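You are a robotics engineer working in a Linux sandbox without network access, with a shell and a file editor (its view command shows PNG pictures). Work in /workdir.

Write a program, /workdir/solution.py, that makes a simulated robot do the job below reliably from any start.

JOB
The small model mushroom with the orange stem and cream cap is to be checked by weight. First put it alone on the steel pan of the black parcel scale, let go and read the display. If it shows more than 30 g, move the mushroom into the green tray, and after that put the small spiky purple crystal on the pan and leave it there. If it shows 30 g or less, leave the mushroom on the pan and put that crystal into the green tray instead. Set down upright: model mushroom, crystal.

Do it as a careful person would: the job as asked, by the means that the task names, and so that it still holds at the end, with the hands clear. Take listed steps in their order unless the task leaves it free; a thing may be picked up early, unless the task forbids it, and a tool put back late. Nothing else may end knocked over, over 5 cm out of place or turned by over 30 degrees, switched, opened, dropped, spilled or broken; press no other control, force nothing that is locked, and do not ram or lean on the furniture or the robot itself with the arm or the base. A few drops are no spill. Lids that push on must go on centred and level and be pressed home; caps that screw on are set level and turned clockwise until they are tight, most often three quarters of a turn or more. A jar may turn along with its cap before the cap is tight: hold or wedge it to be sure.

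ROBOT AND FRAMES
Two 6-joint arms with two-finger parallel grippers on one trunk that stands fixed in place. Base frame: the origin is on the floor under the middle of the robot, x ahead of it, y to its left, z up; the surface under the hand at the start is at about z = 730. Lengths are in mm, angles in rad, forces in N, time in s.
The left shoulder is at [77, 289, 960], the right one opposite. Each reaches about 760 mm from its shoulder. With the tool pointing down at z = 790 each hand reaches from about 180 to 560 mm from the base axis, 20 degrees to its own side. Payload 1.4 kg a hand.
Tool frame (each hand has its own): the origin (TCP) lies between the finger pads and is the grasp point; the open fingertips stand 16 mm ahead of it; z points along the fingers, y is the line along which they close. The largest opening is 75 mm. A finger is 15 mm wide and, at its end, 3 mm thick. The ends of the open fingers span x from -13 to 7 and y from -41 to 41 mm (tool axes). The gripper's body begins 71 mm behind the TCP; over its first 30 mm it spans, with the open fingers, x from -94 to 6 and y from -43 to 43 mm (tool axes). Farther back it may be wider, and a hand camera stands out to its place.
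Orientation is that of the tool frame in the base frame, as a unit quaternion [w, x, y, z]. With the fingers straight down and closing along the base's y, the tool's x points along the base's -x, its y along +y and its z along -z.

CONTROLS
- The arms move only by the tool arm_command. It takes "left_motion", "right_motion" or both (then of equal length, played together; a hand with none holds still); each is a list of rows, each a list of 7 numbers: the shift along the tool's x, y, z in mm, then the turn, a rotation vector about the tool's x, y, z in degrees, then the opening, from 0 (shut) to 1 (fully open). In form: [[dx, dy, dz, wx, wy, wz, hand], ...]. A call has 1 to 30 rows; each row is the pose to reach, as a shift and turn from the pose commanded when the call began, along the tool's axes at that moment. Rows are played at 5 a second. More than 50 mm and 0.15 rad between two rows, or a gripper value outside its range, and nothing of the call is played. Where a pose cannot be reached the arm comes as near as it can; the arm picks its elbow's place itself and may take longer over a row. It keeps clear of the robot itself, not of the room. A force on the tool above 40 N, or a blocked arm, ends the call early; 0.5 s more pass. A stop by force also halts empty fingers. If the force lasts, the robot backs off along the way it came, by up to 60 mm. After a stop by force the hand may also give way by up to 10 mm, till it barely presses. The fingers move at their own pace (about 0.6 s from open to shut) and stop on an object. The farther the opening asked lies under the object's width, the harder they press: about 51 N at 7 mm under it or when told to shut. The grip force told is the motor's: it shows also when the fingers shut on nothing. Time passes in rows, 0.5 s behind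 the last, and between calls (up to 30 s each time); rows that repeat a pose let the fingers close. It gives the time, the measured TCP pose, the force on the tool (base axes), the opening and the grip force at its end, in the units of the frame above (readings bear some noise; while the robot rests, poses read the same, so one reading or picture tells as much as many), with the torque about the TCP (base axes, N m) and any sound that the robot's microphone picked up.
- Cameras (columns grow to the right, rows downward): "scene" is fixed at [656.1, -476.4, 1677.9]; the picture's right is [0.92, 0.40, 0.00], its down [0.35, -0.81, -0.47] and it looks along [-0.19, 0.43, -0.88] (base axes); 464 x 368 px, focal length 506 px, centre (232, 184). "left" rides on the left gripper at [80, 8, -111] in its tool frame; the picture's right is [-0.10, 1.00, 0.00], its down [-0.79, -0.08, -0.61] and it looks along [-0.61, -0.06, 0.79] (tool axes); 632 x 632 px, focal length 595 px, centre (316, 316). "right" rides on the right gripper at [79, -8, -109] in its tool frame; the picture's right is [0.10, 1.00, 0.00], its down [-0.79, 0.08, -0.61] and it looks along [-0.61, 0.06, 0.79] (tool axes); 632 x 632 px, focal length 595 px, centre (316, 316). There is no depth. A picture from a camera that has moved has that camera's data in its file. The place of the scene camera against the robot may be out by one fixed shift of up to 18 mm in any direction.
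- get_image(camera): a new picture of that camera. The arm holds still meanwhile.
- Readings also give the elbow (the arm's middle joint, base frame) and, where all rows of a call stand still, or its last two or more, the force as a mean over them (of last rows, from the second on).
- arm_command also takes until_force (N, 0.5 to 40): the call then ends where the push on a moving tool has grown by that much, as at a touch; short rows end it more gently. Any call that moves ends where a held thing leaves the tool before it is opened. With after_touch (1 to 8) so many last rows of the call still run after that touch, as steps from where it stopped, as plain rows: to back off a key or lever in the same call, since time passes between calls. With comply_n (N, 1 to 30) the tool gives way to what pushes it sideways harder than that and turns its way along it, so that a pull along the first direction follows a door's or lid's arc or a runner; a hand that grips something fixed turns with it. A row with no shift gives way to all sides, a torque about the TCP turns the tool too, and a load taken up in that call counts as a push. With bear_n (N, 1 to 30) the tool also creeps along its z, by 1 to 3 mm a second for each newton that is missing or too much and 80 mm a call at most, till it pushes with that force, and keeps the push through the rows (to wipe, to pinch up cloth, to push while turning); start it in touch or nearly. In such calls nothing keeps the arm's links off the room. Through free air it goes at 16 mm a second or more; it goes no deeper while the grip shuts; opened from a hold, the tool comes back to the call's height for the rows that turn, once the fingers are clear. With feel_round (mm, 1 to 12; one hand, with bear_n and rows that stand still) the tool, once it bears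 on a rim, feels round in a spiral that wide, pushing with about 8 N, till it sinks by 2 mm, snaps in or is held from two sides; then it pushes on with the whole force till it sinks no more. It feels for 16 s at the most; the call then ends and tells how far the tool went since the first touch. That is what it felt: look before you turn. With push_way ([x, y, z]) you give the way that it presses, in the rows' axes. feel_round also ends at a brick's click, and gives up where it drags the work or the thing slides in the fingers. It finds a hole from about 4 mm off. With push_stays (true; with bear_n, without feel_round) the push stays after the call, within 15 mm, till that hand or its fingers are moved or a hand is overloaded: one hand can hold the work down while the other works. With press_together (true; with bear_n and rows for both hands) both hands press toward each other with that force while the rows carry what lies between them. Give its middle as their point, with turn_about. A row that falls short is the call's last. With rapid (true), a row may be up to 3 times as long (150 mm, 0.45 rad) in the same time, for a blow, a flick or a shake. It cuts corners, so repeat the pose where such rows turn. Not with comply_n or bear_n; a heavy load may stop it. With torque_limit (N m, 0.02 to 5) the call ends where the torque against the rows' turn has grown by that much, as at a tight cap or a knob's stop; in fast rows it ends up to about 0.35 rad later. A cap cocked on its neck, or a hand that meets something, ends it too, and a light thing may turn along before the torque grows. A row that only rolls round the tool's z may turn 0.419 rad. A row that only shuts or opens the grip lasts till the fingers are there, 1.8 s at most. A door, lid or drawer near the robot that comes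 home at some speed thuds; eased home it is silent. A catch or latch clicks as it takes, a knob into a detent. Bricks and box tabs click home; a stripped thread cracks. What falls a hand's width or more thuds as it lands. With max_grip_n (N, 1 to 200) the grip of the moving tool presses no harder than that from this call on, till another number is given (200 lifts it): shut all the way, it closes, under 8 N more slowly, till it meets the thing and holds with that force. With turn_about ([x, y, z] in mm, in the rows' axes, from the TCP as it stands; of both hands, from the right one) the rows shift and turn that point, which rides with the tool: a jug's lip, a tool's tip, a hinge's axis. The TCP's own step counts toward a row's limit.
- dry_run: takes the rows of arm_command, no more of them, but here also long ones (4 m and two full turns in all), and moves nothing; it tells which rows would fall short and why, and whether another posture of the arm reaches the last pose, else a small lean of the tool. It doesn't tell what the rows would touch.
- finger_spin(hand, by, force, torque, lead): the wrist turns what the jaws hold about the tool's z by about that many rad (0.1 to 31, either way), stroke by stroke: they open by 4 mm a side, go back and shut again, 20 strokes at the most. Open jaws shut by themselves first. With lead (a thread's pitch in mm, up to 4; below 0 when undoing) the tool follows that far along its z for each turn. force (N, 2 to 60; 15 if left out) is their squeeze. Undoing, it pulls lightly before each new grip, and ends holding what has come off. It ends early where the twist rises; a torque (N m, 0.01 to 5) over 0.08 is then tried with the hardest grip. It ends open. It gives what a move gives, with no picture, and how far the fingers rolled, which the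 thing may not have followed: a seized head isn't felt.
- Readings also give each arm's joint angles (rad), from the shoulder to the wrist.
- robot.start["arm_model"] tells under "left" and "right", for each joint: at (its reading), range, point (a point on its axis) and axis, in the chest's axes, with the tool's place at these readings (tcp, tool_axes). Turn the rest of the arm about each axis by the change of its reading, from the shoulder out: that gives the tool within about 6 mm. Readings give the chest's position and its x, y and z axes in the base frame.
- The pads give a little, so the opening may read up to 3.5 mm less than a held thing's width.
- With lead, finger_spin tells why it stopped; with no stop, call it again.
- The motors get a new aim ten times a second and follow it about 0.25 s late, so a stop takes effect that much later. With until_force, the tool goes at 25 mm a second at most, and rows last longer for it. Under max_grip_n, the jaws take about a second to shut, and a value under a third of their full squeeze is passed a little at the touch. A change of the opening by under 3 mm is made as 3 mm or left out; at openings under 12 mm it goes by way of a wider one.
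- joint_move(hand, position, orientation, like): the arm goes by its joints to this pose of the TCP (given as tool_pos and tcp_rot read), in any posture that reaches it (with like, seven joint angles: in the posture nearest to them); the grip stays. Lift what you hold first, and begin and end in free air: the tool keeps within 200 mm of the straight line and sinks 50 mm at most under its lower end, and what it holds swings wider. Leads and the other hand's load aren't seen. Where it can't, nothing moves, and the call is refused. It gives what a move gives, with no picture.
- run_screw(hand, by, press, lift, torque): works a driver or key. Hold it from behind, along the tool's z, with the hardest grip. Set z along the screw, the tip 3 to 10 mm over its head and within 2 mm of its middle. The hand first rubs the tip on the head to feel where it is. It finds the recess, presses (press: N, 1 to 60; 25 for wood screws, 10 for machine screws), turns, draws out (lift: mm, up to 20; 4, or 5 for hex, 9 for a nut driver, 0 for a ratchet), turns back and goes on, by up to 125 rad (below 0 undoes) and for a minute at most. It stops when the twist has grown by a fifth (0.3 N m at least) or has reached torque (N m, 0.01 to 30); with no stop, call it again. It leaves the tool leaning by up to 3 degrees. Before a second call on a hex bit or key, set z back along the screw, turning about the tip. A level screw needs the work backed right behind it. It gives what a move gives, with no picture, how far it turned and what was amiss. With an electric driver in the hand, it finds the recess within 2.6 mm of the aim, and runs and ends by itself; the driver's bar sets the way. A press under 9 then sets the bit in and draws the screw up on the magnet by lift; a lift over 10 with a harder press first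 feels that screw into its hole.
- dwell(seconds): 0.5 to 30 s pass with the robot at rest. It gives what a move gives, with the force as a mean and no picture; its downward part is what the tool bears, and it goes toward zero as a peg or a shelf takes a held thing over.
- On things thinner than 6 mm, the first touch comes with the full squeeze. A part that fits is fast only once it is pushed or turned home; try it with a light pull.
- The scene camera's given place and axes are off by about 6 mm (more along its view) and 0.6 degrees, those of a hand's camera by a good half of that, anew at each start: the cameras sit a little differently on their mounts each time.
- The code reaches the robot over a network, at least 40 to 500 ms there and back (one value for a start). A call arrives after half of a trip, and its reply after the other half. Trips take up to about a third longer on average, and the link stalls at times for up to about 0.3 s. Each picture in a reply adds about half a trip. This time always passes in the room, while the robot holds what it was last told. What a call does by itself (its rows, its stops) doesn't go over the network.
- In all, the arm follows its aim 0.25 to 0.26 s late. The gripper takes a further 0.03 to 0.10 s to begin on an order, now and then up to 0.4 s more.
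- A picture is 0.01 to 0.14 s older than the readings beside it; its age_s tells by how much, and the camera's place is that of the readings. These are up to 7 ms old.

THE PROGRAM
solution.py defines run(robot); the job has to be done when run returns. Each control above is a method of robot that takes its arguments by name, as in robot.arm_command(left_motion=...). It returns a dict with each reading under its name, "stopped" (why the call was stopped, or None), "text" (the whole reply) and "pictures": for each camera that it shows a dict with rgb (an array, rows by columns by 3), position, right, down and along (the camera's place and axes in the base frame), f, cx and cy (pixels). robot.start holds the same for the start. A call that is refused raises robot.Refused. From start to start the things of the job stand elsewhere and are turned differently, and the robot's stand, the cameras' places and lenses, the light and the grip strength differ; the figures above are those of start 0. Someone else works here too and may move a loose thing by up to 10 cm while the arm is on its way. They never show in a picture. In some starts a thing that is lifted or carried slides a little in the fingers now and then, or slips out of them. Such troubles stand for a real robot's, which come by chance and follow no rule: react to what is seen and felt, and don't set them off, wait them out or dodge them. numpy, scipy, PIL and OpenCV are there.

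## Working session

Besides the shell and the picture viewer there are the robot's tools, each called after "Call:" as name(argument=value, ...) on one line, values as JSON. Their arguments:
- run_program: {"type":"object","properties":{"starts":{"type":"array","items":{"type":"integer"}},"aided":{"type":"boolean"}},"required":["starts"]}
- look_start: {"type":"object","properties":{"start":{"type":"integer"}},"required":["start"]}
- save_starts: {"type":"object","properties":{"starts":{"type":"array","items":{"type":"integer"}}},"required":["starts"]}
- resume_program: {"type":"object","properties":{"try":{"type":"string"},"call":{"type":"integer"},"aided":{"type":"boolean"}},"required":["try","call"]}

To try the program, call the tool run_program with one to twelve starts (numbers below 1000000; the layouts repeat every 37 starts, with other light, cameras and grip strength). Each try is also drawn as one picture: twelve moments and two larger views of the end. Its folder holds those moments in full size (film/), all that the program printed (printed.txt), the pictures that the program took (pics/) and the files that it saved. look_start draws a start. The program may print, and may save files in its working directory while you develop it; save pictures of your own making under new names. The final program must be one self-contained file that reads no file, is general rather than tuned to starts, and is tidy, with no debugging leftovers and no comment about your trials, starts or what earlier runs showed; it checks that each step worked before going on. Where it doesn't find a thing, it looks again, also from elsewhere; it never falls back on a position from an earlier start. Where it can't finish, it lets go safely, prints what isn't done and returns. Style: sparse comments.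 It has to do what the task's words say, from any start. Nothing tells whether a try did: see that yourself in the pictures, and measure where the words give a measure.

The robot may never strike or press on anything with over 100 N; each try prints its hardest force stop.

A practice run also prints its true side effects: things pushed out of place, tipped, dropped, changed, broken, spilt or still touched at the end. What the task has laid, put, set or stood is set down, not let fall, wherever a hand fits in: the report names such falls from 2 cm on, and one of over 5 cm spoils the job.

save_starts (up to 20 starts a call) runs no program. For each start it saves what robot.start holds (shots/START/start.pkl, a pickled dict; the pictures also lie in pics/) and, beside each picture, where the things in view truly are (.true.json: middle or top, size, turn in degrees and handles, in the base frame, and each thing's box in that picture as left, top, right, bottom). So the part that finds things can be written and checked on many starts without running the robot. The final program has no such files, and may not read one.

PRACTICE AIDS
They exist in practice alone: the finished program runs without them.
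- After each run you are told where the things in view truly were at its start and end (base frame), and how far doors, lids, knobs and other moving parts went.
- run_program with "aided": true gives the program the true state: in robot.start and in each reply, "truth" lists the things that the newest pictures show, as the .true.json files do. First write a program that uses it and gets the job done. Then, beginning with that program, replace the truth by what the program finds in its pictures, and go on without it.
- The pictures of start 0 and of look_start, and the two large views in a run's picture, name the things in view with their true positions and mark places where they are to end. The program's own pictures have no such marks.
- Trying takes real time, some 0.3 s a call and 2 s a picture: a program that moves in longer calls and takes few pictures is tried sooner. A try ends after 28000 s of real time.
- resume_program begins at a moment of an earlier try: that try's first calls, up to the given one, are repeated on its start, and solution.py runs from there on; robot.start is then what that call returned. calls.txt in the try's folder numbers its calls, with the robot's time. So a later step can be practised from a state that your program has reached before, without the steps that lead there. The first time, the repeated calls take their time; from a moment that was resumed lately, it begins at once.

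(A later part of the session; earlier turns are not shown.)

```bash
cd /workdir && cat src/1_base.py src/2_view.py | head -c 29500
```

```text
"""Weighs the model mushroom on the parcel scale, then sorts it and the crystal by the reading.

Places are kept in the scene camera's frame (mm), and each arm is registered to it on the scale.
A tool state is [x, y, z, heading, bank, tilt]; a positive tilt points the fingers forward.
"""

from collections import namedtuple
from contextlib import suppress
from dataclasses import dataclass
from itertools import product

import cv2
import numpy as np
from numpy.linalg import norm
from scipy import ndimage
from scipy.optimize import least_squares, minimize
from scipy.sparse.csgraph import dijkstra
from scipy.spatial.transform import Rotation

UP = np.array([0.0, 0.0, 1.0])
TABLE = 730.0
PAN = TABLE + 18
TRAY_FLOOR = TABLE + 4
TRAY_RIM = TABLE + 20
TALLEST = TABLE + 210
OVERHEAD = TABLE + 280
CARRY = TABLE + 42
OPEN, AJAR = 75.0, 66.0
SCALE_SIZE = (219, 169)
TRAY_SIZE = (160, 90)
PAN_SIZE = (140, 146)
PAN_MIDDLE = 18
DISPLAY_MIDDLE = -86
TARE_BUTTON = (-86, -55, PAN)
TRUNK_FRONT, TRUNK_TOP = 150, 920
DEEP_SEAT, TIP_SEAT = np.array([-12.0, 0, -7]), np.array([-6.0, 0, 3])
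LIMIT_G = 30
GRIP_N = 25
REGRIP_COST = 6
GOOD_FIT, FAIR_FIT = 1.38, 1.12


class Trouble(Exception):
    """A step did not work."""


class Turned(Trouble):
    """Seen from close by, the thing lies another way than the grip was planned for."""


# ---------------------------------------------------------------- geometry

def turn(vector):
    return cv2.Rodrigues(np.asarray(vector, float))[0]


def rotation_vector(rot):
    return Rotation.from_matrix(rot).as_rotvec()


def wrap(angles):
    return (angles + np.pi) % (2 * np.pi) - np.pi


def excess(value, limit, step):
    return (np.maximum(value - limit, 0) / step) ** 2


def clearance(aside, over):
    """Signed distance from a block, given how far a point lies beside it and over its top."""
    return np.hypot(np.maximum(aside, 0), np.maximum(over, 0)) + np.minimum(np.maximum(aside, over), 0)


def crowding(gaps, *limits):
    """Cost of the least gap; each limit is a wanted gap and the shortfall that costs 1."""
    least = gaps.min(axis=-1)
    return sum(excess(-least, -wanted, step) for wanted, step in limits)


def unit(vector):
    return vector / norm(vector)


def level(heading):
    return np.stack([np.cos(heading), np.sin(heading), np.zeros_like(heading)], -1)


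def angle(a, b):
    return np.arctan2(norm(np.cross(a, b)), a @ b)


def swing(a, b):
    """Rotation vector that turns direction a into direction b."""
    axis = np.cross(a, b)
    return axis / (norm(axis) + 1e-12) * angle(a, b)


def frames(states):
    angles = states[..., 3:].reshape(-1, 3) * [1, 1, -1]
    rot = Rotation.from_euler("ZXY", angles).as_matrix() * [-1, 1, -1]
    return rot.reshape(states.shape[:-1] + (3, 3))


def state_of(point, rot):
    return np.r_[point, Rotation.from_matrix(rot * [-1, 1, -1]).as_euler("ZXY") * [1, 1, -1]]


def moved(states, shift):
    states = np.array(states, float)
    states[..., :3] += shift
    return states


def span(a, b):
    return np.maximum(norm((a - b)[..., :3], axis=-1), 280 * norm((a - b)[..., 3:], axis=-1))


def slab(size, corner, z):
    way = level(np.radians(np.add.outer([0, 90, 180, 270], np.linspace(0.01, 89.99, 6)).ravel()))
    return np.sign(way) * (np.array([*size, 0]) / 2 - corner) + corner * way + z * UP


def lathe(profile, sides=32):
    way = level(np.linspace(0, 2 * np.pi, sides, endpoint=False))
    return np.vstack([radius * way + z * UP for radius, z in profile])


def spheroid(radius, half_height, z):
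    angles = np.linspace(np.arcsin(max(-0.995, -z / half_height)), 1.47, 15)
    return lathe(zip(radius * np.cos(angles), z + half_height * np.sin(angles)), 40)


class Place(namedtuple("Place", "x y yaw")):
    """Where a flat-bottomed thing stands."""

    def to_room(self, points):
        return np.asarray(points, float) @ turn(UP * self.yaw).T + [self.x, self.y, 0]

    def to_own(self, points):
        return (points - [self.x, self.y, 0]) @ turn(UP * self.yaw)

    def beyond(self, points, size):
        over = np.abs(self.to_own(points)[..., :2]) - np.array(size) / 2
        return clearance(over[..., 0], over[..., 1])


Pose = namedtuple("Pose", "foot axis")
Load = namedtuple("Load", "kind pose bias")


@dataclass(eq=False)
class Kind:
    """A thing's shape round its own axis, and how it is gripped."""

    name: str
    colour: str
    foot: np.ndarray
    body: list
    cap: np.ndarray
    radius: float
    height: float
    lying_slope: float
    grip: float
    opening: float
    widths: tuple
    rise: float
    slant: float

    def envelope(self, pose, spare=0.0):
        return posed(lathe([(self.radius + spare, -spare), (self.radius + spare, self.height + spare)], 8), pose)


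MUSHROOM = Kind(
    "mushroom", "orange", foot=spheroid(19.5, 5, 2), cap=spheroid(25.2, 14, 46),
    body=[lathe([(9.5, 5), (7.5, 36)]), lathe([(8, 33), (17.5, 36)])],
    radius=25, height=61, lying_slope=0.1, grip=45, opening=75, widths=(30, 58), rise=56, slant=0.2)
CRYSTAL = Kind(
    "crystal", "purple", foot=spheroid(15.6, 4.5, 3), cap=None, body=[lathe([(10, 5), (15, 22), (5, 39)])],
    radius=17, height=42, lying_slope=-0.06, grip=22, opening=54, widths=(8, 39), rise=50, slant=0.0)

SCALE_SHAPE = slab(SCALE_SIZE, 20, PAN - 0.5)
TRAY_SHAPE = np.vstack([slab(TRAY_SIZE, 11, TRAY_RIM), slab((151, 81), 11, TABLE + 6)])
RING_RADIUS, RING_WIDTH, RING_MIDDLE = 95, 50, TABLE + 103
RING_SHAPE, RING_HOLE = (lathe([(radius, -RING_WIDTH / 2), (radius, RING_WIDTH / 2)])[:, [0, 2, 1]] + RING_MIDDLE * UP
                         for radius in (RING_RADIUS, RING_RADIUS - 7))


def posed(shape, pose):
    return shape @ turn(swing(UP, pose.axis)).T + pose.foot


def grip_point(kind, pose):
    return pose.foot + kind.grip * pose.axis


def stands(pose):
    return angle(pose.axis, UP) < 0.6


def lying_axes(kind, count):
    return level(np.arange(count) * 2 * np.pi / count) * np.cos(kind.lying_slope) + np.sin(kind.lying_slope) * UP


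def settled_axis(kind, pose):
    """The axis of the thing standing or lying flat, unless it clearly leans on something."""
    if stands(pose):
        return UP
    flat = unit(unit(pose.axis * [1, 1, 0]) + kind.lying_slope * UP)
    return flat if angle(flat, pose.axis) < 0.25 else pose.axis


def resting(kind, point, axis):
    """The pose with this axis on a surface, at a point of it."""
    lowest = posed(np.vstack([kind.foot, *kind.body]), Pose(np.zeros(3), axis))[:, 2].min()
    return Pose(point - lowest * UP, axis)


def seated(kind, pose, states):
    """These states, shifted so that the thing lies in the middle of the pads, as deep as the surface allows."""
    rot = frames(states)
    seat = rot @ TIP_SEAT
    if kind is MUSHROOM and stands(pose):
        # Held askew, the lower finger needs more room, for the side shoot.
        seat = rot @ DEEP_SEAT + 10 * states[..., 4:5] * rot[..., 1]
    return moved(states, grip_point(kind, pose) - seat - states[..., :3])


def stand_off(kind, states):
    """States above and behind these grips, with the fingers over the thing's top and all of it in view."""
    back = kind.rise * np.tan(np.clip(states[..., 5:] + kind.slant, -0.3, 0.98))
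    aside = kind.rise * np.tan(states[..., 4:5])
    return moved(states, kind.rise * UP - back * level(states[..., 3]) - aside * level(states[..., 3] + np.pi / 2))


# ---------------------------------------------------------------- pictures

def morph(mask, operation, radius):
    kernel = cv2.getStructuringElement(cv2.MORPH_ELLIPSE, (2 * radius + 1, 2 * radius + 1))
    return cv2.morphologyEx(mask.astype(np.uint8), operation, kernel) > 0


def contours(mask, least=0):
    found = cv2.findContours(mask.astype(np.uint8), cv2.RETR_EXTERNAL, cv2.CHAIN_APPROX_NONE)[0]
    return sorted((c[:, 0] for c in found if cv2.contourArea(c) >= least), key=cv2.contourArea, reverse=True)


def hull(pixels):
    return cv2.convexHull(pixels.astype(np.float32), returnPoints=False)[:, 0]


def paint(canvas, pixels, value=1):
    corners = np.clip(pixels[hull(pixels)], -4000, 4000)
    cv2.fillConvexPoly(canvas, np.round(corners * 8).astype(np.int32), value, shift=3)
    return canvas


def outward(corners):
    sides = np.roll(corners, -1, axis=0) - corners
    return sides[:, ::-1] * [1, -1] / (norm(sides, axis=1, keepdims=True) + 1e-9)


def outside(pixels, probes):
    """Signed distance of the probes from the convex outline of the pixels."""
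    corners = pixels[hull(pixels)]
    normals = outward(corners)
    return (probes @ normals.T - np.sum(normals * corners, axis=1)).max(axis=1)


def sample(image, pixels, fill=0.0):
    return cv2.remap(image.astype(np.float32), pixels.astype(np.float32), None, cv2.INTER_LINEAR, borderValue=fill)


def unhidden(pixels):
    """How many pixels a point lies inside the part of a hand picture that open fingers leave free."""
    u, v = pixels[..., 0], pixels[..., 1]
    ahead = np.minimum(np.minimum(u, 631 - u), 225 - v)
    between = np.minimum(np.minimum(u - 190, 445 - u), 495 - v)
    return np.minimum(v, np.maximum(ahead, between))


class View:
    """A picture with its camera. Colours are taken relative to the wood of the table, and deepened if it is pale."""

    def __init__(self, picture, wood=None):
        self.rgb = np.ascontiguousarray(picture["rgb"], np.uint8)
        self.position = np.array(picture["position"], float)
        self.rot = Rotation.from_matrix(np.array([picture[k] for k in ("right", "down", "along")]).T).as_matrix()
        self.f = picture["f"]
        self.centre = np.array([picture["cx"], picture["cy"]]) - 0.5
        self.smooth = cv2.GaussianBlur(self.rgb.astype(np.float32), (0, 0), 0.8)
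        log = np.log(self.smooth + 10)
        tan = cv2.inRange(cv2.cvtColor(self.rgb, cv2.COLOR_RGB2HSV), (13, 40, 70), (33, 160, 255)) > 0
        if wood is None or tan.mean() > 0.12:
            wood = np.median(log[tan] if tan.any() else log.reshape(-1, 3), axis=0)
        self.reference = wood
        log -= wood
        self.light = light = log[..., 1]
        depth = (np.clip(wood[1] - wood[2], 0.14, 0.34) / 0.34) ** 0.6
        red, blue = (log[..., 0] - light) / depth, (log[..., 2] - light) / depth
        self.wood = (abs(red - 0.02) < 0.13) & (abs(blue + 0.08) < 0.28) & (light > -1.2)
        self.grey = (abs(red + 0.12) < 0.18) & (abs(blue - 0.39) < 0.22)
        self.dark = self.grey & (light < -0.5)
        self.white = self.grey & ~self.wood & (light > -0.3)
        self.cream = (abs(red + 0.08) < 0.11) & (abs(blue - 0.22) < 0.13) & (light > 0.05)
        self.burnt_out = self.smooth[..., 1] > 250
        self.green = (red < -0.35) & (blue < 0.12) & (light > -1.5)
        self.purple = (blue > 0.6) & (red > -0.05) & (blue - red > 0.45)
        self.orange = (red > 0.36) & (blue < 0.02)

    def project(self, points):
        local = (points - self.position) @ self.rot
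        return self.f * local[..., :2] / np.maximum(local[..., 2:], 5) + self.centre

    def ray(self, pixels):
        flat = (np.asarray(pixels, float) - self.centre) / self.f
        return np.concatenate([flat, np.ones_like(flat[..., :1])], axis=-1) @ self.rot.T

    def on_plane(self, pixels, z):
        rays = self.ray(pixels)
        return self.position + rays * (z - self.position[2]) / np.minimum(rays[..., 2:], -1e-3)

    def blank(self):
        return np.zeros(self.light.shape, np.uint8)

    def table(self):
        patches = contours(morph(self.wood, cv2.MORPH_OPEN, 3), 2500)
        return paint(self.blank(), np.vstack(patches)) > 0 if patches else self.blank() > 0

    def covered(self, shapes):
        canvas = self.blank()
        for shape in shapes:
            paint(canvas, self.project(shape))
        return canvas > 0

    def margin(self):
        return unhidden(np.moveaxis(np.indices(self.light.shape)[::-1], 0, -1))

    def lit(self, points):
        return sample(self.light, self.project(points)[None], -2).mean() > -0.7

    def footprints(self, mask, z):
        return [self.on_plane(c, z)[:, :2].astype(np.float32) for c in contours(mask, 12)]


# ---------------------------------------------------------------- finding things from above

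def find_box(view, mask, size, z):
    """Place of the box that a patch of the mask shows; one end of it may lie outside the picture."""
    for outline in contours(mask, 400):
        middle, sides, degrees = cv2.minAreaRect(np.float32(view.on_plane(outline, z)[:, :2]))
        place = Place(*middle, np.radians(degrees + (0 if sides[0] > sides[1] else 90)))
        missing = np.subtract(size, sorted(sides, reverse=True))
        cut = outline[np.any((outline == 0) | (outline + 1 == mask.shape[::-1]), axis=1)]
        if len(cut) and 0 < missing[0] < 0.4 * size[0]:
            way = np.sign(place.to_own(view.on_plane(cut.mean(axis=0), z))[0])
            place = Place(*place.to_room([way * missing[0] / 2, 0, 0])[:2], place.yaw)
            missing[0] = 0
        patch, drawn = cv2.fillPoly(view.blank(), [outline], 1) > 0, view.covered([place.to_room(slab(size, 15, z))])
        if abs(missing).max() < 13 and np.sum(patch ^ drawn) < 0.16 * patch.sum():
            return place
    return None


def find_tray(view):
    return find_box(view, morph(view.green, cv2.MORPH_CLOSE, 1), TRAY_SIZE, TRAY_RIM - 4)


def find_scale(view):
    """Place of the scale, which is dark unless it mirrors a lamp."""
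    grey = view.grey & morph(view.table(), cv2.MORPH_ERODE, 2)
    for mask in (grey & view.dark, grey & ~view.wood, grey):
        mask = morph(ndimage.binary_fill_holes(morph(mask, cv2.MORPH_CLOSE, 1)), cv2.MORPH_OPEN, 5)
        place = find_box(view, mask, SCALE_SIZE, PAN)
        if place is not None:
            return facing([view], place)
    return None


def facing(views, scale):
    """The scale's place with x pointing away from the display, taken to face the robot unless seen otherwise."""
    window = slab((16, 50), 7, PAN) + [DISPLAY_MIDDLE, 0, 0]
    both = sorted((scale, scale._replace(yaw=scale.yaw - np.pi)), key=lambda place: -np.cos(place.yaw))
    return max(both, key=lambda place: any(view.lit(place.to_room(window)) for view in views))


def shifted(view, shape, others, colour=None):
    """Whether table shows where the shape should be, or its colour shows well outside it."""
    inside = view.covered([shape])
    bare = view.wood & morph(inside, cv2.MORPH_ERODE, 3) & ~view.covered(others)
    around = morph(inside, cv2.MORPH_DILATE, 30) & ~morph(inside, cv2.MORPH_DILATE, 4)
    stray = 0 if colour is None else np.sum(colour & around)
    return bare.sum() + stray > 0.06 * inside.sum()


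def spot(view, kind):
    """Grip points of the blobs in a picture from above that may be this thing standing, likeliest first."""
    z = TABLE + kind.grip + 3
    found = []
    if kind is CRYSTAL:
        for outline in view.footprints(morph(view.purple, cv2.MORPH_CLOSE, 1), z):
            found.append((0.7 * abs(np.log(cv2.contourArea(cv2.convexHull(outline)) / 620)), outline))
    else:
        ground = cv2.medianBlur(view.rgb[..., 2].copy(), int(view.f / 16) * 2 + 1)
        caps = morph((view.cream | view.burnt_out) & (view.smooth[..., 2] > 1.24 * ground), cv2.MORPH_OPEN, 2)
        stems = view.on_plane(np.argwhere(view.orange)[:, ::-1], z)[:, :2]
        for outline in view.footprints(caps, z):
            middle, sides, _ = cv2.minAreaRect(outline)
            pixel = norm(np.r_[middle, z] - view.position) / view.f
            stem = pixel ** 2 * np.sum(norm(stems - middle, axis=1) < 62)
            ragged = abs(cv2.contourArea(outline) / (np.pi / 4 * sides[0] * sides[1]) - 1)
            flaw = np.sum(abs(np.sort(sides) + 2 * pixel - [51.5, 53.5])) / 25
            found.append((flaw + 2 * ragged + max(0, stem - 700) / 1000, outline))
    found.sort(key=lambda item: item[0])
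    return [np.r_[cv2.minAreaRect(outline)[0], z] for flaw, outline in found if flaw < 0.7]


def find_outline(views, shape, near, least, hole=None):
    """Place where the shape, less its hole, covers most of each weighted view's mask and least of its table."""
    maps, seeds = [], []
    for view, mask, weight in views:
        mask = morph(mask, cv2.MORPH_OPEN, 3)
        wood = view.wood.astype(np.uint8)
        for outline in contours(mask, 150)[:3]:
            paint(wood, outline, 0)
            seeds.append(view.on_plane(outline.mean(axis=0), np.percentile(shape[:, 2], 60))[:2])
        votes = cv2.resize(np.float32(mask) - wood, None, fx=0.5, fy=0.5, interpolation=cv2.INTER_AREA)
        maps.append((view, votes * weight * (2 * norm(view.position - near) / view.f) ** 2))

    def silhouette(view, votes, points):
        return paint(np.zeros(votes.shape, np.uint8), view.project(points) / 2 - 0.25) > 0

    def cost(x):
        place, total = Place(x[0], x[1], x[2] / 100), 0.0
        for view, votes in maps:
            cover = silhouette(view, votes, place.to_room(shape))
            if hole is not None:
                front, back = (silhouette(view, votes, end) for end in np.split(place.to_room(hole), 2))
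                cover &= ~(front & back)
            total -= float(votes[cover].sum())
        return total

    steps = (-70, -35, 0, 35, 70)
    starts = [np.array([x + dx, y + dy, yaw]) for x, y in seeds if norm([x, y] - near[:2]) < 420
              for dx in steps for dy in steps for yaw in range(0, 314, 35)]
    fits = [minimize(cost, x, method="Nelder-Mead",
                     options={"initial_simplex": x + 25 * np.eye(4, 3), "xatol": 0.7, "fatol": 20})
            for x in sorted(starts, key=cost)[:8]]
    best = min(fits, key=lambda fit: fit.fun, default=None)
    return Place(best.x[0], best.x[1], best.x[2] / 100) if best is not None and best.fun < -least else None


# ---------------------------------------------------------------- measuring with a hand camera

def finger_tip(view, expected):
    u, v = np.round(expected).astype(int)
    labels, _ = ndimage.label(((view.light < -0.6) & ~view.orange)[v - 40:v + 70, u - 65:u + 65])
    finger = labels == np.bincount(labels[-1], minlength=2)[1:].argmax() + 1
    widths = finger.sum(axis=1)
    top = np.argmax(widths >= 3)
    if 3 <= top <= 80 and 13 < widths[top + 10] < 30 and 28 < widths[top + 25] < 48:
        return np.array([u - 65 + np.nonzero(finger[top + 3])[0].mean(), v - 40 + top])
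    return None


def register(view, pivot, spread, places, plays):
    """Fits the camera to the outlines of the scale and the tray, whose places may be off by about plays mm.

    Each column of spread is a shift and a turn about the pivot that one unit of error gives.
    Returns the errors, their covariance and the two places.
    """
    position, rot = view.position, view.rot

    def border(mask):
        edge = mask & ~morph(mask, cv2.MORPH_ERODE, 1) & morph(view.wood, cv2.MORPH_DILATE, 4)
        pixels = np.argwhere(edge)[::2, ::-1].astype(float)
        return pixels[unhidden(pixels) > 2]

    def nudged(x):
        return [Place(*row) for row in places + np.outer(plays, [1, 1, 0.005]) * x[-6:].reshape(2, 3)]

    def misses(x, edges):
        error = spread @ x[:-6]
        skew = turn(error[3:])
        view.position, view.rot = pivot + skew @ (position - pivot) + error[:3], skew @ rot
        shapes = map(Place.to_room, nudged(x), (SCALE_SHAPE, TRAY_SHAPE))
        return [outside(view.project(shape), pixels) + 1.1 for shape, pixels in zip(shapes, edges)]

    def residuals(x, edges, width):
        off = np.concatenate(misses(x, edges)) / width
        return np.r_[0.5 * off / np.sqrt(1 + off ** 2), x]

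    borders = [border(morph(view.grey, cv2.MORPH_OPEN, 3)), border(morph(view.green, cv2.MORPH_OPEN, 2))]
    doubtful = [unit(row) for row in spread[3:] if norm(row) > 0.025]
    fits = []
    for x in [0 * spread[0]] + [sign * row for row in doubtful for sign in (1, -1)]:
        x = np.r_[x, np.zeros(6)]
        for width in (25, 10, 4, 1.5):
            close = [pixels[abs(off) < 3 * width] for pixels, off in zip(borders, misses(x, borders))]
            fit = least_squares(residuals, x, args=(close, width), max_nfev=12)
            x = fit.x
        fits.append(([int(np.sum(abs(off) < 2)) for off in misses(x, borders)], x, fit.jac))
    hits, x, slopes = max(fits, key=lambda item: sum(item[0]) - 2 * item[1] @ item[1])
    view.position, view.rot = position, rot
    if (hits[0] if doubtful else sum(hits)) < 120 or norm(x) > 6:
        return None
    return x[:-6], np.linalg.inv(slopes.T @ slopes)[:-6, :-6], nudged(x)


def match_blob(view, kind, outline, axis):
    """Pose with this axis whose silhouette covers the blob, and how well it does."""
    size = np.ptp(outline, axis=0).max()
    low = np.maximum(outline.min(axis=0) - 0.5 * size, 0)
    high = np.minimum(outline.max(axis=0) + 0.5 * size, view.light.shape[::-1])
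    zoom = 56 / size
    blob = np.zeros(np.ceil((high - low) * zoom).astype(int)[::-1], np.uint8)
    cv2.fillPoly(blob, [np.round((outline - low) * zoom * 8).astype(np.int32)], 1, shift=3)
    middle = np.argwhere(blob).mean(axis=0)[::-1]
    aim, depth = low + middle / zoom, view.f * zoom * np.sqrt(1000 / blob.sum())
    for _ in range(4):
        pose = Pose(view.position + view.ray(aim) * depth - 14 * axis, axis)
        drawn = np.zeros_like(blob)
        parts = [(shape, 1) for shape in (kind.foot, *kind.body)]
        if kind.cap is not None and (view.position - pose.foot) @ axis > 20:
            parts.append((kind.cap, 0))
        for shape, value in parts:
            paint(drawn, (view.project(posed(shape, pose)) - low) * zoom, value)
        if drawn.sum() < 30:
            return 0.0, pose
        aim = aim + (middle - np.argwhere(drawn).mean(axis=0)[::-1]) / zoom
        depth *= np.sqrt(drawn.sum() / blob.sum())
    return (drawn & blob).sum() / (drawn | blob).sum(), pose


def rim(view, shape, pose):
    """Points of the shape on its silhouette, their pixels and their outward normals."""
    pixels = view.project(posed(shape, pose))
    order = hull(pixels)
    normals = outward(pixels[order])
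    normals += np.roll(normals, 1, axis=0)
    return shape[order], pixels[order], normals / (norm(normals, axis=1, keepdims=True) + 1e-9)


def contrast(view, pixels, normals, step):
    change = sample(view.smooth, pixels + step * normals, np.nan) - sample(view.smooth, pixels - step * normals, np.nan)
    return np.nan_to_num(norm(change, axis=-1))


def find_edges(view, shape, pose, reach, mask):
    _, pixels, normals = rim(view, shape, pose)
    steps = np.arange(-reach, reach + 0.1, 0.5)
    normals = normals[:, None]
    probes = pixels[:, None] + normals * steps[:, None]
    strength = contrast(view, probes, normals, 1) * np.exp(-0.5 * (steps / reach) ** 2)
    if mask is not None:
        strength *= (sample(mask, probes - 3 * normals) > 0.5) & (sample(mask, probes + 3.5 * normals) < 0.5)
    clear = strength.max(axis=1) > 7
    return probes[np.arange(len(probes)), strength.argmax(axis=1)][clear]


def lean_to_cap(view, kind, pose, slack):
    """Leans the pose so that the cap's outline lies on the strongest edges."""
    points, _, normals = rim(view, kind.cap, pose)
    grid = np.linspace(-1, 1, 25) * (2 + kind.grip * slack)
    shifts = np.stack(np.meshgrid(grid, grid, 2 * grid[::3]), axis=-1).reshape(-1, 3)
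    shifts = shifts @ (turn(swing(view.rot[:, 2], unit(grip_point(kind, pose) - view.position))) @ view.rot).T
    pixels = view.project(posed(points, pose) + shifts[:, None])
    score = np.sqrt(np.minimum(contrast(view, pixels, normals, 2), 50)).mean(axis=1)
    shift = shifts[np.argmax(score - 0.01 * (shifts @ pose.axis) ** 2)]
    return Pose(pose.foot + shift, pose.axis)


def support(view, shape, pose, edges, tolerance):
    """The share of the shape's outline that has an edge on it."""
    _, pixels, _ = rim(view, shape, pose)
    return np.sum(abs(outside(pixels, edges)) < tolerance) / len(pixels)


def refine(view, kind, pose, slack):
    """Fits the outlines of foot and cap, and tells how well they fit. The axis may change by about slack (rad)."""
    mask, expected = getattr(view, kind.colour), pose.axis
    across = turn(swing(UP, expected))[:, :2]

    def pose_of(x):
        return Pose(x[:3], unit(expected + across @ x[3:]))

    def residuals(x, parts, start):
        off = np.concatenate([outside(view.project(posed(shape, pose_of(x))), edges) for shape, edges in parts])
        return np.r_[off / (1 + off ** 2) ** 0.4, x[3:] / slack * 2, (x[:3] - start) / 10]

    def fit(parts, start):
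        x = np.r_[start.foot, start.axis @ across / (start.axis @ expected)]
        scales = [1, 1, 1, 0.02, 0.02]
        return pose_of(least_squares(residuals, x, args=(parts, start.foot), x_scale=scales, max_nfev=15).x)

    zoom = view.f / norm(pose.foot - view.position)
    for reach in (4, 2):
        pose = fit([(kind.foot, find_edges(view, kind.foot, pose, max(4, reach * zoom), mask))], pose)
    cap_pose = lean_to_cap(view, kind, pose, slack) if kind.cap is not None else None
    for reach in (1.5, 0.8):
        parts = [(kind.foot, find_edges(view, kind.foot, pose, max(3, reach * zoom), mask))]
        if kind.cap is not None:
            parts.append((kind.cap, find_edges(view, kind.cap, cap_pose, max(3, reach * zoom), None)))
        pose = cap_pose = fit(parts, pose)
    shares = np.array([support(view, shape, pose, edges, 0.5 + 0.25 * zoom) for shape, edges in parts])
    return 1 / np.mean(1 / (shares + 0.01)), pose


def trimmed(view, kind, outline, pose):
    """The part of the blob near this pose, without the side shoot or what joins it from behind."""
    spare = int(min(4 * view.f / norm(pose.foot - view.position), 30))
    near = morph(view.covered(posed(shape, pose) for shape in (kind.foot, *kind.body)), cv2.MORPH_DILATE, spare)
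    blob = cv2.fillPoly(view.blank(), [outline], 1) > 0
    return contours(morph(blob & near, cv2.MORPH_OPEN, spare // 4), 150)[:1]


def fit_blob(view, kind, outline, guess, slack):
    """Score and pose of the best fit to the blob with about the guessed axis."""
    def scored(part, axis):
        overlap, pose = match_blob(view, kind, part, axis)
        quality, pose = refine(view, kind, pose, slack) if overlap > 0.55 else (0.0, pose)
        return overlap + quality, pose

    fits = [scored(outline, guess.axis)]
    if fits[0][0] < GOOD_FIT and kind.cap is not None:
        fits += [scored(part, pose.axis) for pose in (guess, fits[0][1]) for part in trimmed(view, kind, outline, pose)]
    return max(fits, key=lambda fit: fit[0])


def sightings(view, kind, expected, within, slack, other_axes):
    """Scores and poses of all that looks like this thing within reach of the expected pose in a hand picture."""
    found = []
    least = 200 * (view.f / (norm(expected.foot - view.position) + within)) ** 2
    for outline in contours(morph(getattr(view, kind.colour), cv2.MORPH_CLOSE, 2), max(least, 150))[:8]:
        if norm(np.cross(unit(view.ray(outline.mean(axis=0))), expected.foot - view.position)) > within + 25:
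            continue
        if kind.cap is None:
            outline = outline[hull(outline)]
        fits = [fit_blob(view, kind, outline, expected, slack)]
        if fits[0][0] < GOOD_FIT:
            matches = sorted((match_blob(view, kind, outline, axis) for axis in other_axes), key=lambda m: -m[0])
            others = (fit_blob(view, kind, outline, pose, 0.25) for _, pose in matches[:3])
            fits += [(score - 0.15, pose) for score, pose in others]
        found.append(max(fits, key=lambda fit: fit[0]))
    return [(score, pose) for score, pose in found if score > FAIR_FIT]


# ---------------------------------------------------------------- the display

DIGITS = """
@GLYPHS@
"""
GLYPHS = [
    cv2.resize(np.float32([[".:+#".index(c) for c in row] for row in rows]), (44, 64), interpolation=cv2.INTER_CUBIC)
    for rows in zip(*(line.split() for line in DIGITS.strip().splitlines()))]


def display_face(view, scale):
    """The display window, upright and 240 by 96 pixels, or None where it is not wholly seen."""
    ahead, left = np.meshgrid(np.arange(36, -23, -0.25), np.arange(52, -52, -0.25), indexing="ij")
    points = scale.to_room(np.stack([ahead + DISPLAY_MIDDLE, left, np.full_like(left, PAN)], axis=-1))
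    patch = cv2.GaussianBlur(sample(view.rgb[..., 1], view.project(points)), (0, 0), 1)
    dark, bright = np.percentile(patch, [30, 93])
    for outline in contours(patch > (dark + bright) / 2, 18000):
        corners = np.float32([outline[np.argmax(outline @ way)] for way in ((-1, -1), (1, -1), (1, 1), (-1, 1))])
        sides = norm(corners - np.roll(corners, -1, axis=0), axis=1)
        if np.allclose(sides, [243, 96, 243, 96], rtol=0.12):
            warp = cv2.getPerspectiveTransform(corners, np.float32([[0, 0], [239, 0], [239, 95], [0, 95]]))
            return cv2.warpPerspective(patch, warp, (240, 96))
    return None


def read_face(face):
    """The grams shown. The text is centred, so its width tells the number of digits."""
    paper = cv2.blur(np.percentile(face[4:-4], 95, axis=0)[None].astype(np.float32), (31, 1))
    ink = 1 - np.float32(face) / np.maximum(paper, 1)
    columns = np.nonzero(np.sum(ink[8:-8, 6:-6] > 0.55 * np.percentile(ink, 97), axis=0) > 2)[0]
    if len(columns) == 0:
        return None
    count = int(round((np.ptp(columns) - 66) / 45))
    if not 1 <= count <= 3:
        return None
    zoom = 1.057 if count < 3 else 1.0
    grams = 0
    for i in range(count):
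    
```

```bash
cd /workdir && cat src/4_job.py | head -c 29800
```

```text
# ---------------------------------------------------------------- choosing grips

LEANS = np.radians(np.arange(-120, 151, 5))
Move = namedtuple("Move", "arm pick drop target")


def grips(arm, kind, pose, first, skew):
    """For each lean of the fingers against the thing's axis: the cost and state of the best grip."""
    opening = kind.opening if first else min(kind.opening, AJAR)
    if stands(pose):
        headings = arm.bearing(pose.foot) + np.radians(np.arange(-100, 101, 12.5))
        ways = [(heading, 0, skew, 0) for heading in headings]
    else:
        heading, slope = np.arctan2(pose.axis[1], pose.axis[0]), angle(pose.axis, UP)
        dodges = list(product((0, -0.2, 0.2), (0, 4, 8, 12)) if first else product([0], (0, 7)))
        ends = (wrap(heading - skew), -slope), (wrap(heading + np.pi + skew), slope)
        ways = [(*end, *dodge) for end in ends for dodge in dodges]
    headings, offsets, banks, lifts = np.array(ways).T
    states = np.zeros((len(LEANS), len(ways), 6))
    states[..., 3], states[..., 4], states[..., 5] = headings, banks, LEANS[:, None] + offsets
    states = moved(seated(kind, pose, states), np.outer(lifts, UP))
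    usable = (states[..., 5] > -0.85) & (states[..., 5] < 1.06)
    tried, above = states[usable], stand_off(kind, states[usable])
    costs = np.full(usable.shape, np.inf)
    costs[usable] = (arm.cost(tried, kind, opening) + 0.5 * arm.cost(above, kind, opening)
                     + sum(np.clip(3 - span(tried, failed) / 50, 0, 2) for failed in arm.room.failed_grips))
    if first and stands(pose):
        costs[usable] += np.maximum(arm.blindness(tried, kind), arm.blindness(above, kind))
    costs += ((states[..., 5] - 0.45) / 0.6) ** 2 + ((banks - skew * stands(pose)) / 0.12) ** 2 + (lifts / 7) ** 2
    return costs.min(axis=1), states[np.arange(len(LEANS)), costs.argmin(axis=1)]


def best_skew(arms, kind, pose):
    """How far askew to take the thing, where the fingers can't be brought to close square to its axis."""
    def cost(skew):
        return min(grips(arm, kind, pose, True, skew)[0].min() for arm in arms) + reluctance * abs(skew)

    reluctance, steps = (20, 2) if kind is MUSHROOM and stands(pose) else (50, 3)
    return 0 if cost(0) < 8 else min(0.25 * np.arange(-steps, steps + 1), key=cost)


def cheapest_move(arms, kind, poses, end_costs):
    """Cost and first move of the cheapest series of moves from the first pose to one with a finite end cost."""
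    def pairings(skew):
        options = [[grips(arm, kind, pose, i == 0, skew) for arm in arms] for i, pose in enumerate(poses)]
        costs = np.array([[cost for cost, _ in row] for row in options])
        return options, costs[:, None] + costs[None, :]

    first_skew = best_skew(arms, kind, poses[0])
    options, pairs = pairings(first_skew)
    if first_skew:
        pairs[1:] = pairings(0)[1][1:]
    reached, previous = dijkstra(pairs.min(axis=(2, 3)) + REGRIP_COST, indices=0, return_predecessors=True)
    step = np.argmin(reached + end_costs)
    total = reached[step] + end_costs[step]
    if not np.isfinite(total):
        return total, None
    while previous[step] != 0:
        step = previous[step]
    side, lean = np.unravel_index(pairs[0, step].argmin(), pairs.shape[2:])
    return total, Move(arms[side], options[0][side][1][lean], options[step][side][1][lean], poses[step])


def nearest(points, target, count):
    return points[np.argsort(norm((points - target)[:, :2], axis=1))[:count]]


def plan(arms, room, kind, spots):
    """The next move toward one of the spots, by way of free places on the table where one grip won't do."""
    poses = [room.poses[kind]] + [Pose(point, UP) for point, _ in spots]
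    end_costs = [np.inf] + [cost for _, cost in spots]
    total, move = cheapest_move(arms, kind, poses, end_costs)
    if total > 2.5 * REGRIP_COST:
        points = room.free_points(kind)
        stops = [Pose(point, UP) for point in nearest(points, np.zeros(3), 30)]
        if not stands(poses[0]):
            middles = np.vstack([nearest(points, arm.chain.base + [300, 0, 0], 12)[::2] for arm in arms])
            stops += [Pose(middle, UP) for middle in middles]
            stops += [resting(kind, middle - kind.height / 2 * axis * [1, 1, 0], axis)
                      for middle in middles for axis in lying_axes(kind, 12)]
        total, move = cheapest_move(arms, kind, poses + stops, end_costs + [np.inf] * len(stops))
    if total > 90:
        raise Trouble(f"there is no safe way to move the {kind.name}")
    return move


# ---------------------------------------------------------------- the job

class Job:
    def __init__(self, robot):
        self.robot = robot
        self.room = Room()
        self.arms = [Arm(robot, side, self.room) for side in ("left", "right")]
        self.overviews = []
        self.fallen = set()
        self.alarmed = False
        self.to_do = ["weighing the mushroom", "putting the mushroom and the crystal where the weight says"]

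    def scene(self):
        return View(self.robot.get_image(camera="scene")["pictures"]["scene"])

    def park(self, but=None):
        for arm in self.arms:
            if arm is not but and span(arm.state, arm.home) > 60:
                arm.travel(arm.home)

    def go(self, arm, state):
        self.park(but=arm)
        arm.travel(state)

    def looks(self, arms, points, distance, elevation, each=4):
        """Pictures of the points from one place after another."""
        for arm in arms:
            for state in arm.viewpoints(points, distance, elevation)[:each]:
                try:
                    self.go(arm, state)
                except Trouble:
                    continue
                yield arm, arm.look()

    def nearest_first(self, point):
        return sorted(self.arms, key=lambda arm: norm(arm.chain.base - point) + 0.5 * norm(arm.point - point))

    # Finding things

    def survey(self):
        """Updates the places of the scale and the tray from the scene camera, with the arms out of its way."""
        room = self.room
        for aside in ([0, 0, 0], [-90, 50, 0], [-40, 110, 40], [-20, -100, 0]):
            if any(aside):
                for arm in self.arms:
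                    arm.follow([moved(arm.home, aside * np.sign(arm.home[:3]))], 36)
            view = self.scene()
            if room.scale is None or shifted(view, room.scale.to_room(SCALE_SHAPE), room.things(15)):
                room.scale = find_scale(view) or room.scale
            if room.tray is None or shifted(view, room.tray.to_room(TRAY_SHAPE), room.things(15), view.green):
                room.tray = find_tray(view) or room.tray
            if room.scale and room.tray:
                break
        return view

    def scout(self, arm):
        """Finds roughly, by hand camera, the scale or the tray that the scene camera does not show."""
        room, views = self.room, []
        for x, y, heading in (400, 220, 0), (400, 170, -0.6), (250, 170, -0.5), (250, 170, -0.1):
            arm.follow([np.array([x, y, OVERHEAD, heading, 0, 0.25])], 36)
            views.append(arm.look())
        near = np.array([550, 100, TABLE])
        dark = [(view, view.dark & view.table() & (view.margin() > 0), 1) for view in views]
        green = [(view, view.green, 1) for view in views]
        scale = room.scale or find_outline(dark, SCALE_SHAPE, near, np.prod(SCALE_SIZE))
        room.tray = room.tray or find_outline(green, TRAY_SHAPE, near, np.prod(TRAY_SIZE))
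        if scale is None or room.tray is None:
            raise Trouble("the scale and the tray were not both found")
        room.scale = room.scale or facing(views, scale)

    def candidates(self, view, kind):
        """Upright poses for what may be the thing in the scene picture."""
        room = self.room
        points = [view.on_plane(view.project(p), p[2] - TABLE + room.surface(p)) for p in spot(view, kind)]
        points = [p for p in points if min(norm((p - arm.chain.base)[:2]) for arm in self.arms) < 740]
        if room.ring is not None:
            points = [p for p in points if room.ring.beyond(p, (2 * RING_RADIUS - 60, RING_WIDTH)) > 0]
        return [Pose(room.under(p), UP) for p in points]

    def update(self, scene):
        """Updates the two things and the clutter from a scene picture; gives the things seen where they were."""
        poses, unmoved = self.room.poses, []
        for kind in (MUSHROOM, CRYSTAL):
            found = self.candidates(scene, kind)
            if found:
                last = poses.setdefault(kind, found[0])
                off, pose = min(((norm((pose.foot - last.foot)[:2]), pose) for pose in found), key=lambda item: item[0])
                if off < 18:
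                    unmoved.append(kind)
                elif off < 130:
                    poses[kind] = pose
        self.room.map_clutter([scene] + self.overviews)
        return unmoved

    def calibrate(self, arm, plays):
        """Finds how far the hand truly is from its readings, from the outlines of the scale and the tray."""
        for heading in (-0.25, 0.05, -0.5, 0.3, -0.1, 0.5, -0.35):
            if len(arm.tips) < 2:
                self.go(arm, np.array([290, 0.5 * arm.chain.base[1], OVERHEAD, heading, 0, 0.45]))
                arm.look()
        outlines = np.vstack([self.room.scale.to_room(SCALE_SHAPE), self.room.tray.to_room(TRAY_SHAPE[::3])])
        fits = 0
        for _ in self.looks([arm], outlines, 380, 0.85):
            fits += arm.align(plays)
            if fits == 2:
                break
        if fits == 0:
            raise Trouble(f"the {arm.side} camera did not find the scale")

    def look_round(self, arm, scene):
        """Takes pictures of the crowded side of the table, and finds the tall white ring in them."""
        views = [(scene, scene.white & morph(scene.table(), cv2.MORPH_DILATE, 10), 1)]
        near = np.array([self.room.scale.x, arm.chain.base[1], TABLE])
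        stations = [(290, -150, -0.45, 0.3), (285, -475, 0.4, 0.3),
                    (340, -130, -0.7, 0.45), (260, -330, 0, 0.3), (300, -520, 0.5, 0.5)]
        for x, y, heading, tilt in stations:
            arm.travel(np.array([x, y, OVERHEAD + 10, heading, 0, tilt]))
            view = arm.look()
            self.overviews.append(view)
            views.append((view, view.white & (view.margin() > -120), 0.5))
            if len(self.overviews) > 1:
                self.room.ring = find_outline(views, RING_SHAPE, near, 2500, RING_HOLE)
                if self.room.ring is not None:
                    return

    def prepare(self):
        left, right = self.arms
        for arm in self.arms:
            arm.follow([np.r_[arm.state[:2], OVERHEAD, arm.state[3], 0, 0.35], arm.home], 36)
            arm.look()
        scene = self.survey()
        plays = (0 if self.room.scale else 25, 3 if self.room.tray else 25)
        if not (self.room.scale and self.room.tray):
            self.scout(left)
        self.calibrate(left, plays)
        self.calibrate(right, plays)
        self.look_round(right, scene)
        self.update(scene)
        self.room.unknown_below = TABLE

    def measure(self, view, kind, expected, within):
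        """Pose of the thing resting near the expected one, by its size and by the surface under it."""
        found = []
        slack = 0.08 if stands(expected) else 0.25
        for score, pose in sightings(view, kind, expected, within, slack, [UP, *lying_axes(kind, 12)]):
            axis = settled_axis(kind, pose)
            sight = unit(pose.foot - view.position)
            distance = norm(pose.foot - view.position)
            depth_spread, height_spread = 0.02 * distance + distance ** 2 / (900 * kind.radius), 3 + 0.015 * distance
            spread = np.hypot(sight[2] * depth_spread, height_spread)
            floating = (pose.foot - resting(kind, self.room.under(pose.foot), axis).foot)[2]
            point = grip_point(kind, pose) - sight * floating * sight[2] * (depth_spread / spread) ** 2
            score -= excess(abs(floating) / spread, 1.5, 3)
            if score > FAIR_FIT and norm(point - grip_point(kind, expected)) < within:
                found.append((score, Pose(point - kind.grip * axis, axis)))
        if not found:
            return None
        self.room.poses[kind] = max(found, key=lambda item: item[0])[1]
        return self.room.poses[kind]

    def locate(self, kind, closely=False):
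        """Finds the thing with the scene camera and, if in doubt, round its last place with the hand cameras."""
        self.park()
        scene = self.survey()
        last = self.room.poses.get(kind, Pose(self.room.scale.to_room([50, -220, TABLE]), UP))
        if kind in self.update(scene) and not closely:
            return
        upright = [pose.foot for pose in self.candidates(scene, kind)]
        patches = [np.r_[patch.mean(axis=0), TABLE] for patch in scene.footprints(getattr(scene, kind.colour), PAN + 10)
                   if 300 < cv2.contourArea(patch) < 1300 and np.ptp(patch, axis=0).max() < 58]
        blobs = nearest(np.reshape(upright + patches, (-1, 3)), last.foot, 2)
        close = norm((blobs - last.foot)[:, :2], axis=1) < 115
        around = last.foot + 110 * level(np.arange(6) * np.pi / 3)
        for point in [*blobs[close], last.foot, *blobs[~close], *around]:
            guess = self.room.poses[kind] = Pose(self.room.under(point), UP)
            for _, view in self.looks(self.nearest_first(point)[:1], kind.envelope(guess, 20), 330, 0.72, each=2):
                if self.measure(view, kind, guess, 150) is not None:
                    self.room.map_clutter([scene] + self.overviews)
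                    return
        self.room.poses[kind] = last
        raise Trouble(f"the {kind.name} was not found")

    # Handling things

    def aim_at(self, arm, kind, state, within):
        """The gripping state, moved to where the hand camera sees the thing now."""
        before, view = self.room.poses[kind], arm.look()
        if self.room.surface(before.foot) != TABLE and norm((state - arm.state)[:3]) > 30:
            arm.align()
        pose = self.measure(view, kind, before, 130)
        if pose is None or norm(grip_point(kind, pose) - grip_point(kind, before)) > within:
            raise Trouble(f"the {kind.name} is not where it was")
        if angle(pose.axis, before.axis) > 0.4:
            raise Turned
        twist = 0 if stands(pose) else swing(before.axis, pose.axis)[2]
        return state + seated(kind, pose, state + [0, 0, 0, twist, 0, 0]) - seated(kind, before, state)

    def check_other(self, arm, handled):
        """Makes sure, once for each move, that the other thing has not been moved while the arm was on its way."""
        kind = CRYSTAL if handled is MUSHROOM else MUSHROOM
        pose = self.room.poses.get(kind)
        if pose is None or self.alarmed:
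            return
        view = self.scene()
        top = view.purple if kind is CRYSTAL else (view.light > -0.4) & ~view.green
        if np.sum(top & view.covered([kind.envelope(pose, -8)])) < 5 and not arm.hides(view, grip_point(kind, pose)):
            self.alarmed = True
            raise Trouble(f"the {kind.name} is not where it was")

    def see_load(self, arm):
        """The pose of what lies between the fingers, in the tool's frame; seen end-on it can't be told."""
        kind, held, _ = arm.load
        if angle(arm.eye - grip_point(kind, held), held.axis) < 0.55:
            return None
        view = arm.look()
        turned = [frames(arm.state) @ turn([0, pitch, 0]) @ held.axis for pitch in (-0.7, -0.35, 0.35, 0.7)]
        seen = (arm.to_tool(pose) for _, pose in sightings(view, kind, arm.to_room(held), 40, 0.2, turned))
        return next((pose for pose in seen if norm(grip_point(kind, pose)) < 45), None)

    def check_hold(self, arm):
        kind = arm.load.kind
        if arm.width < kind.widths[0]:
            raise Trouble(f"the {kind.name} is not in the fingers")
        seen = self.see_load(arm)
        if seen is not None:
            arm.load = arm.load._replace(pose=Pose(seen.foot, arm.load.bias @ seen.axis))

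    def viewing_tilt(self, arm, kind, state):
        """The tilt to look with before a grip. A lying thing is best seen from above."""
        if stands(self.room.poses[kind]):
            return state[5]
        tilts = np.linspace(state[5], 0, 6)
        costs = arm.cost(stand_off(kind, np.array([np.r_[state[:5], tilt] for tilt in tilts])), kind)
        return tilts[np.argmin(costs + (tilts / 0.25) ** 2)]

    def approach(self, arm, kind, state):
        """Brings the fingers round the thing. Held askew, they would meet it if the hand came in too high."""
        if abs(state[4]) < 0.1:
            arm.follow([moved(state, 6 * UP)], 14)
            return
        for share in (0.55, 0.3, 0.1):
            arm.settle(state + share * (stand_off(kind, state) - state), 4)

    def pick(self, arm, kind, state):
        tilt = self.viewing_tilt(arm, kind, state)
        self.go(arm, stand_off(kind, np.r_[state[:5], tilt]))
        arm.opening = kind.opening
        for _ in range(3):
            state = self.aim_at(arm, kind, state, 35)
            above = stand_off(kind, np.r_[state[:5], tilt])
            if norm((above - arm.state)[:3]) < 5 and abs(arm.width - kind.opening) < 4:
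                break
            arm.follow([above], 14)
            arm.settle(above, 3)
        if abs(tilt - state[5]) > 0.01:
            arm.follow([stand_off(kind, state)], 20)
            arm.settle(stand_off(kind, state), 3)
        pose = self.room.poses[kind]
        screened = arm.sights(state, kind)[1].min() < 18 or self.room.surface(pose.foot) == TRAY_FLOOR
        in_plain_view = stands(pose) and not screened
        self.approach(arm, kind, state)
        for _ in range(4):
            if in_plain_view:
                state = self.aim_at(arm, kind, state, 15)
            if norm((state - arm.state)[:3]) < 3:
                break
            arm.settle(state, 2)
        if norm((state - arm.state)[:3]) > 7:
            raise Trouble(f"the fingers did not get round the {kind.name}")
        self.check_other(arm, kind)
        pose = self.room.poses[kind]
        arm.load = Load(kind, arm.to_tool(pose), np.eye(3))
        seen = self.see_load(arm) if in_plain_view else None
        if seen is not None:
            # The thing is known to stand level on the surface, which shows the hand's remaining error.
            arm.load = arm.load._replace(bias=turn(swing(seen.axis, arm.load.pose.axis)))
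            arm.correct_height(self.room.surface(pose.foot) - pose.foot[2])
        arm.grip(0)
        if not kind.widths[0] < arm.width < kind.widths[1] / np.cos(state[4]):
            arm.load = None
            arm.grip(kind.opening)
            raise Trouble(f"the fingers did not close on the {kind.name}")
        lifted = moved(arm.state, self.room.hover(pose.foot))
        arm.follow([lifted], 12)
        arm.settle(lifted, 11)
        self.check_hold(arm)
        x, _, z = grip_point(kind, arm.load.pose)
        if kind is MUSHROOM and stands(pose) and (x > 7 or z > 13):
            raise Trouble(f"the {kind.name} slid to the edge of the pads")

    def setting_state(self, arm, state, target):
        """A state near this one that puts the load, as it now sits in the fingers, into the target pose."""
        held = arm.load.pose
        correction = swing(frames(state) @ held.axis, target.axis)
        options = list(product((0, -0.2, 0.2, -0.4, 0.4) if stands(target) else (0,), (1, 0.8, 0.6, 0.3, 0)))
        rots = [turn(twist * UP) @ turn(share * correction) @ frames(state) for twist, share in options]
        states = np.array([state_of(target.foot - rot @ held.foot, rot) for rot in rots])
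        flaws = [(twist / 0.2) ** 2 + ((1 - share) * norm(correction) / 0.04) ** 2 for twist, share in options]
        return states[np.argmin(arm.cost(states) + flaws)]

    def place(self, arm, state, target, watch=False):
        room, kind = self.room, arm.load.kind
        rise = room.hover(target.foot)
        # The wrist gives way outward at the touch, so the aim lies a little short.
        target = target._replace(foot=target.foot - 5 * level(arm.bearing(target.foot)))
        state = self.setting_state(arm, state, target)
        arm.travel(moved(state, rise))
        for _ in range(3):
            self.check_hold(arm)
            if room.surface(target.foot) == TRAY_FLOOR:
                arm.align()
            state = self.setting_state(arm, state, target)
            if span(arm.state, moved(state, rise)) < 7:
                break
            arm.settle(moved(state, rise), 3)
        if watch:
            view, load = self.scene(), [kind.envelope(Pose(target.foot + rise, UP), 18)] + room.things(15)
            if (shifted(view, room.tray.to_room(TRAY_SHAPE), load, view.green)
                    or shifted(view, room.scale.to_room(SCALE_SHAPE), load)):
                raise Trouble("the tray or the scale is not where it was")
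        arm.follow([moved(state, 11 * UP)], 8)
        self.check_hold(arm)
        arm.touch_down(state[:3] - 22 * UP)
        room.poses[kind] = Pose(arm.to_room(arm.load.pose).foot, target.axis)
        self.release(arm, kind)

    def release(self, arm, kind):
        arm.load = None
        arm.grip(min(arm.width + 9, OPEN))
        between_walls = self.room.surface(arm.state[:3]) == TRAY_FLOOR
        arm.grip(min(kind.opening - 9 * between_walls, AJAR))
        self.withdraw(arm, kind)
        arm.opening = OPEN

    def withdraw(self, arm, kind):
        over_rim = moved(arm.state, UP * max(TRAY_RIM + 20 - arm.state[2], 0))
        arm.follow([over_rim, stand_off(kind, arm.state)], 14)

    def back_off(self, arm, kind, move, origin):
        """After trouble: puts back what is still held and takes the hand up."""
        clear = CARRY + kind.height
        if arm.load is None:
            self.room.failed_grips.append(move.pick)
            clear = move.pick[2] + kind.rise - 15
        elif arm.still_holds():
            self.place(arm, move.pick, resting(kind, self.room.under(origin.foot), origin.axis))
            return
        else:
            self.fallen.add(kind)
            self.room.poses[kind] = Pose(self.room.under(arm.state[:3]), UP)
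        arm.load = None
        if arm.state[2] < clear:
            self.withdraw(arm, kind)
        arm.grip(OPEN)

    def move(self, kind, goal):
        self.room.ground(kind)
        move = plan(self.arms, self.room, kind, self.room.spots(goal))
        try:
            self.pick(move.arm, kind, move.pick)
            self.place(move.arm, move.drop, move.target, watch=True)
        except Trouble as trouble:
            self.back_off(move.arm, kind, move, self.room.poses[kind])
            if isinstance(trouble, Turned):
                return
            raise
        self.fallen.discard(kind)
        self.alarmed = False
        if self.measure(move.arm.look(), kind, self.room.poses[kind], 60) is None:
            raise Trouble(f"the {kind.name} is not where it was set down")

    def bring(self, kind, goal):
        """Moves the thing until it is seen to stand at the goal."""
        in_doubt = False
        for _ in range(8):
            try:
                self.locate(kind, closely=in_doubt)
                for _ in range(4):
                    if self.room.stands_on(kind, goal) and kind not in self.fallen:
                        return
                    self.move(kind, goal)
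            except Trouble as trouble:
                print(f"Trying again: {trouble}.")
                self.let_go()
            in_doubt = True
        raise Trouble(f"the {kind.name} could not be brought to the {goal}")

    def let_go(self):
        """Sets down whatever a hand still holds, right where it is."""
        for arm in self.arms:
            if arm.load is not None:
                with suppress(Trouble):
                    if arm.still_holds():
                        arm.touch_down(np.r_[arm.state[:2], TABLE])
                self.release(arm, arm.load.kind)

    def read_display(self):
        """The grams shown, once two views agree on them."""
        scale = self.room.scale
        window = scale.to_room(slab((44, 84), 8, PAN) + [DISPLAY_MIDDLE, 0, 0])
        readings = []
        for arm, view in self.looks(self.arms, window, 270, 1.08):
            arm.align()
            face = display_face(view, scale)
            grams = None if face is None else read_face(face)
            if grams is not None:
                if any(abs(grams - other) <= 1 and (grams > LIMIT_G) == (other > LIMIT_G) for other in readings):
                    return grams
                readings.append(grams)
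        return None

    def weigh(self):
        for _ in range(3):
            self.bring(MUSHROOM, "pan")
            grams = self.read_display()
            self.locate(MUSHROOM)
            alone = CRYSTAL not in self.room.poses or self.room.surface(self.room.poses[CRYSTAL].foot) != PAN
            if grams and alone and self.room.stands_on(MUSHROOM, "pan"):
                return grams
        raise Trouble("no weight was read with the mushroom alone on the pan")

    def work(self):
        self.prepare()
        grams = self.weigh()
        print(f"The display shows {grams} g.")
        goals = [(MUSHROOM, "tray"), (CRYSTAL, "pan")] if grams > LIMIT_G else [(MUSHROOM, "pan"), (CRYSTAL, "tray")]
        self.to_do = [f"standing the {kind.name} on the {goal}" for kind, goal in goals] + ["the last check"]
        for kind, goal in goals:
            self.bring(kind, goal)
            self.to_do.pop(0)
        for kind, goal in goals:
            self.bring(kind, goal)
        self.park()


def run(robot):
    job = Job(robot)
    try:
        job.work()
        print("Done.")
    except Exception as trouble:
        for step in (job.let_go, job.park):
            with suppress(Exception):
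                step()
        print(f"Stopped: {trouble}. Not done: {'; '.join(job.to_do)}.")
```

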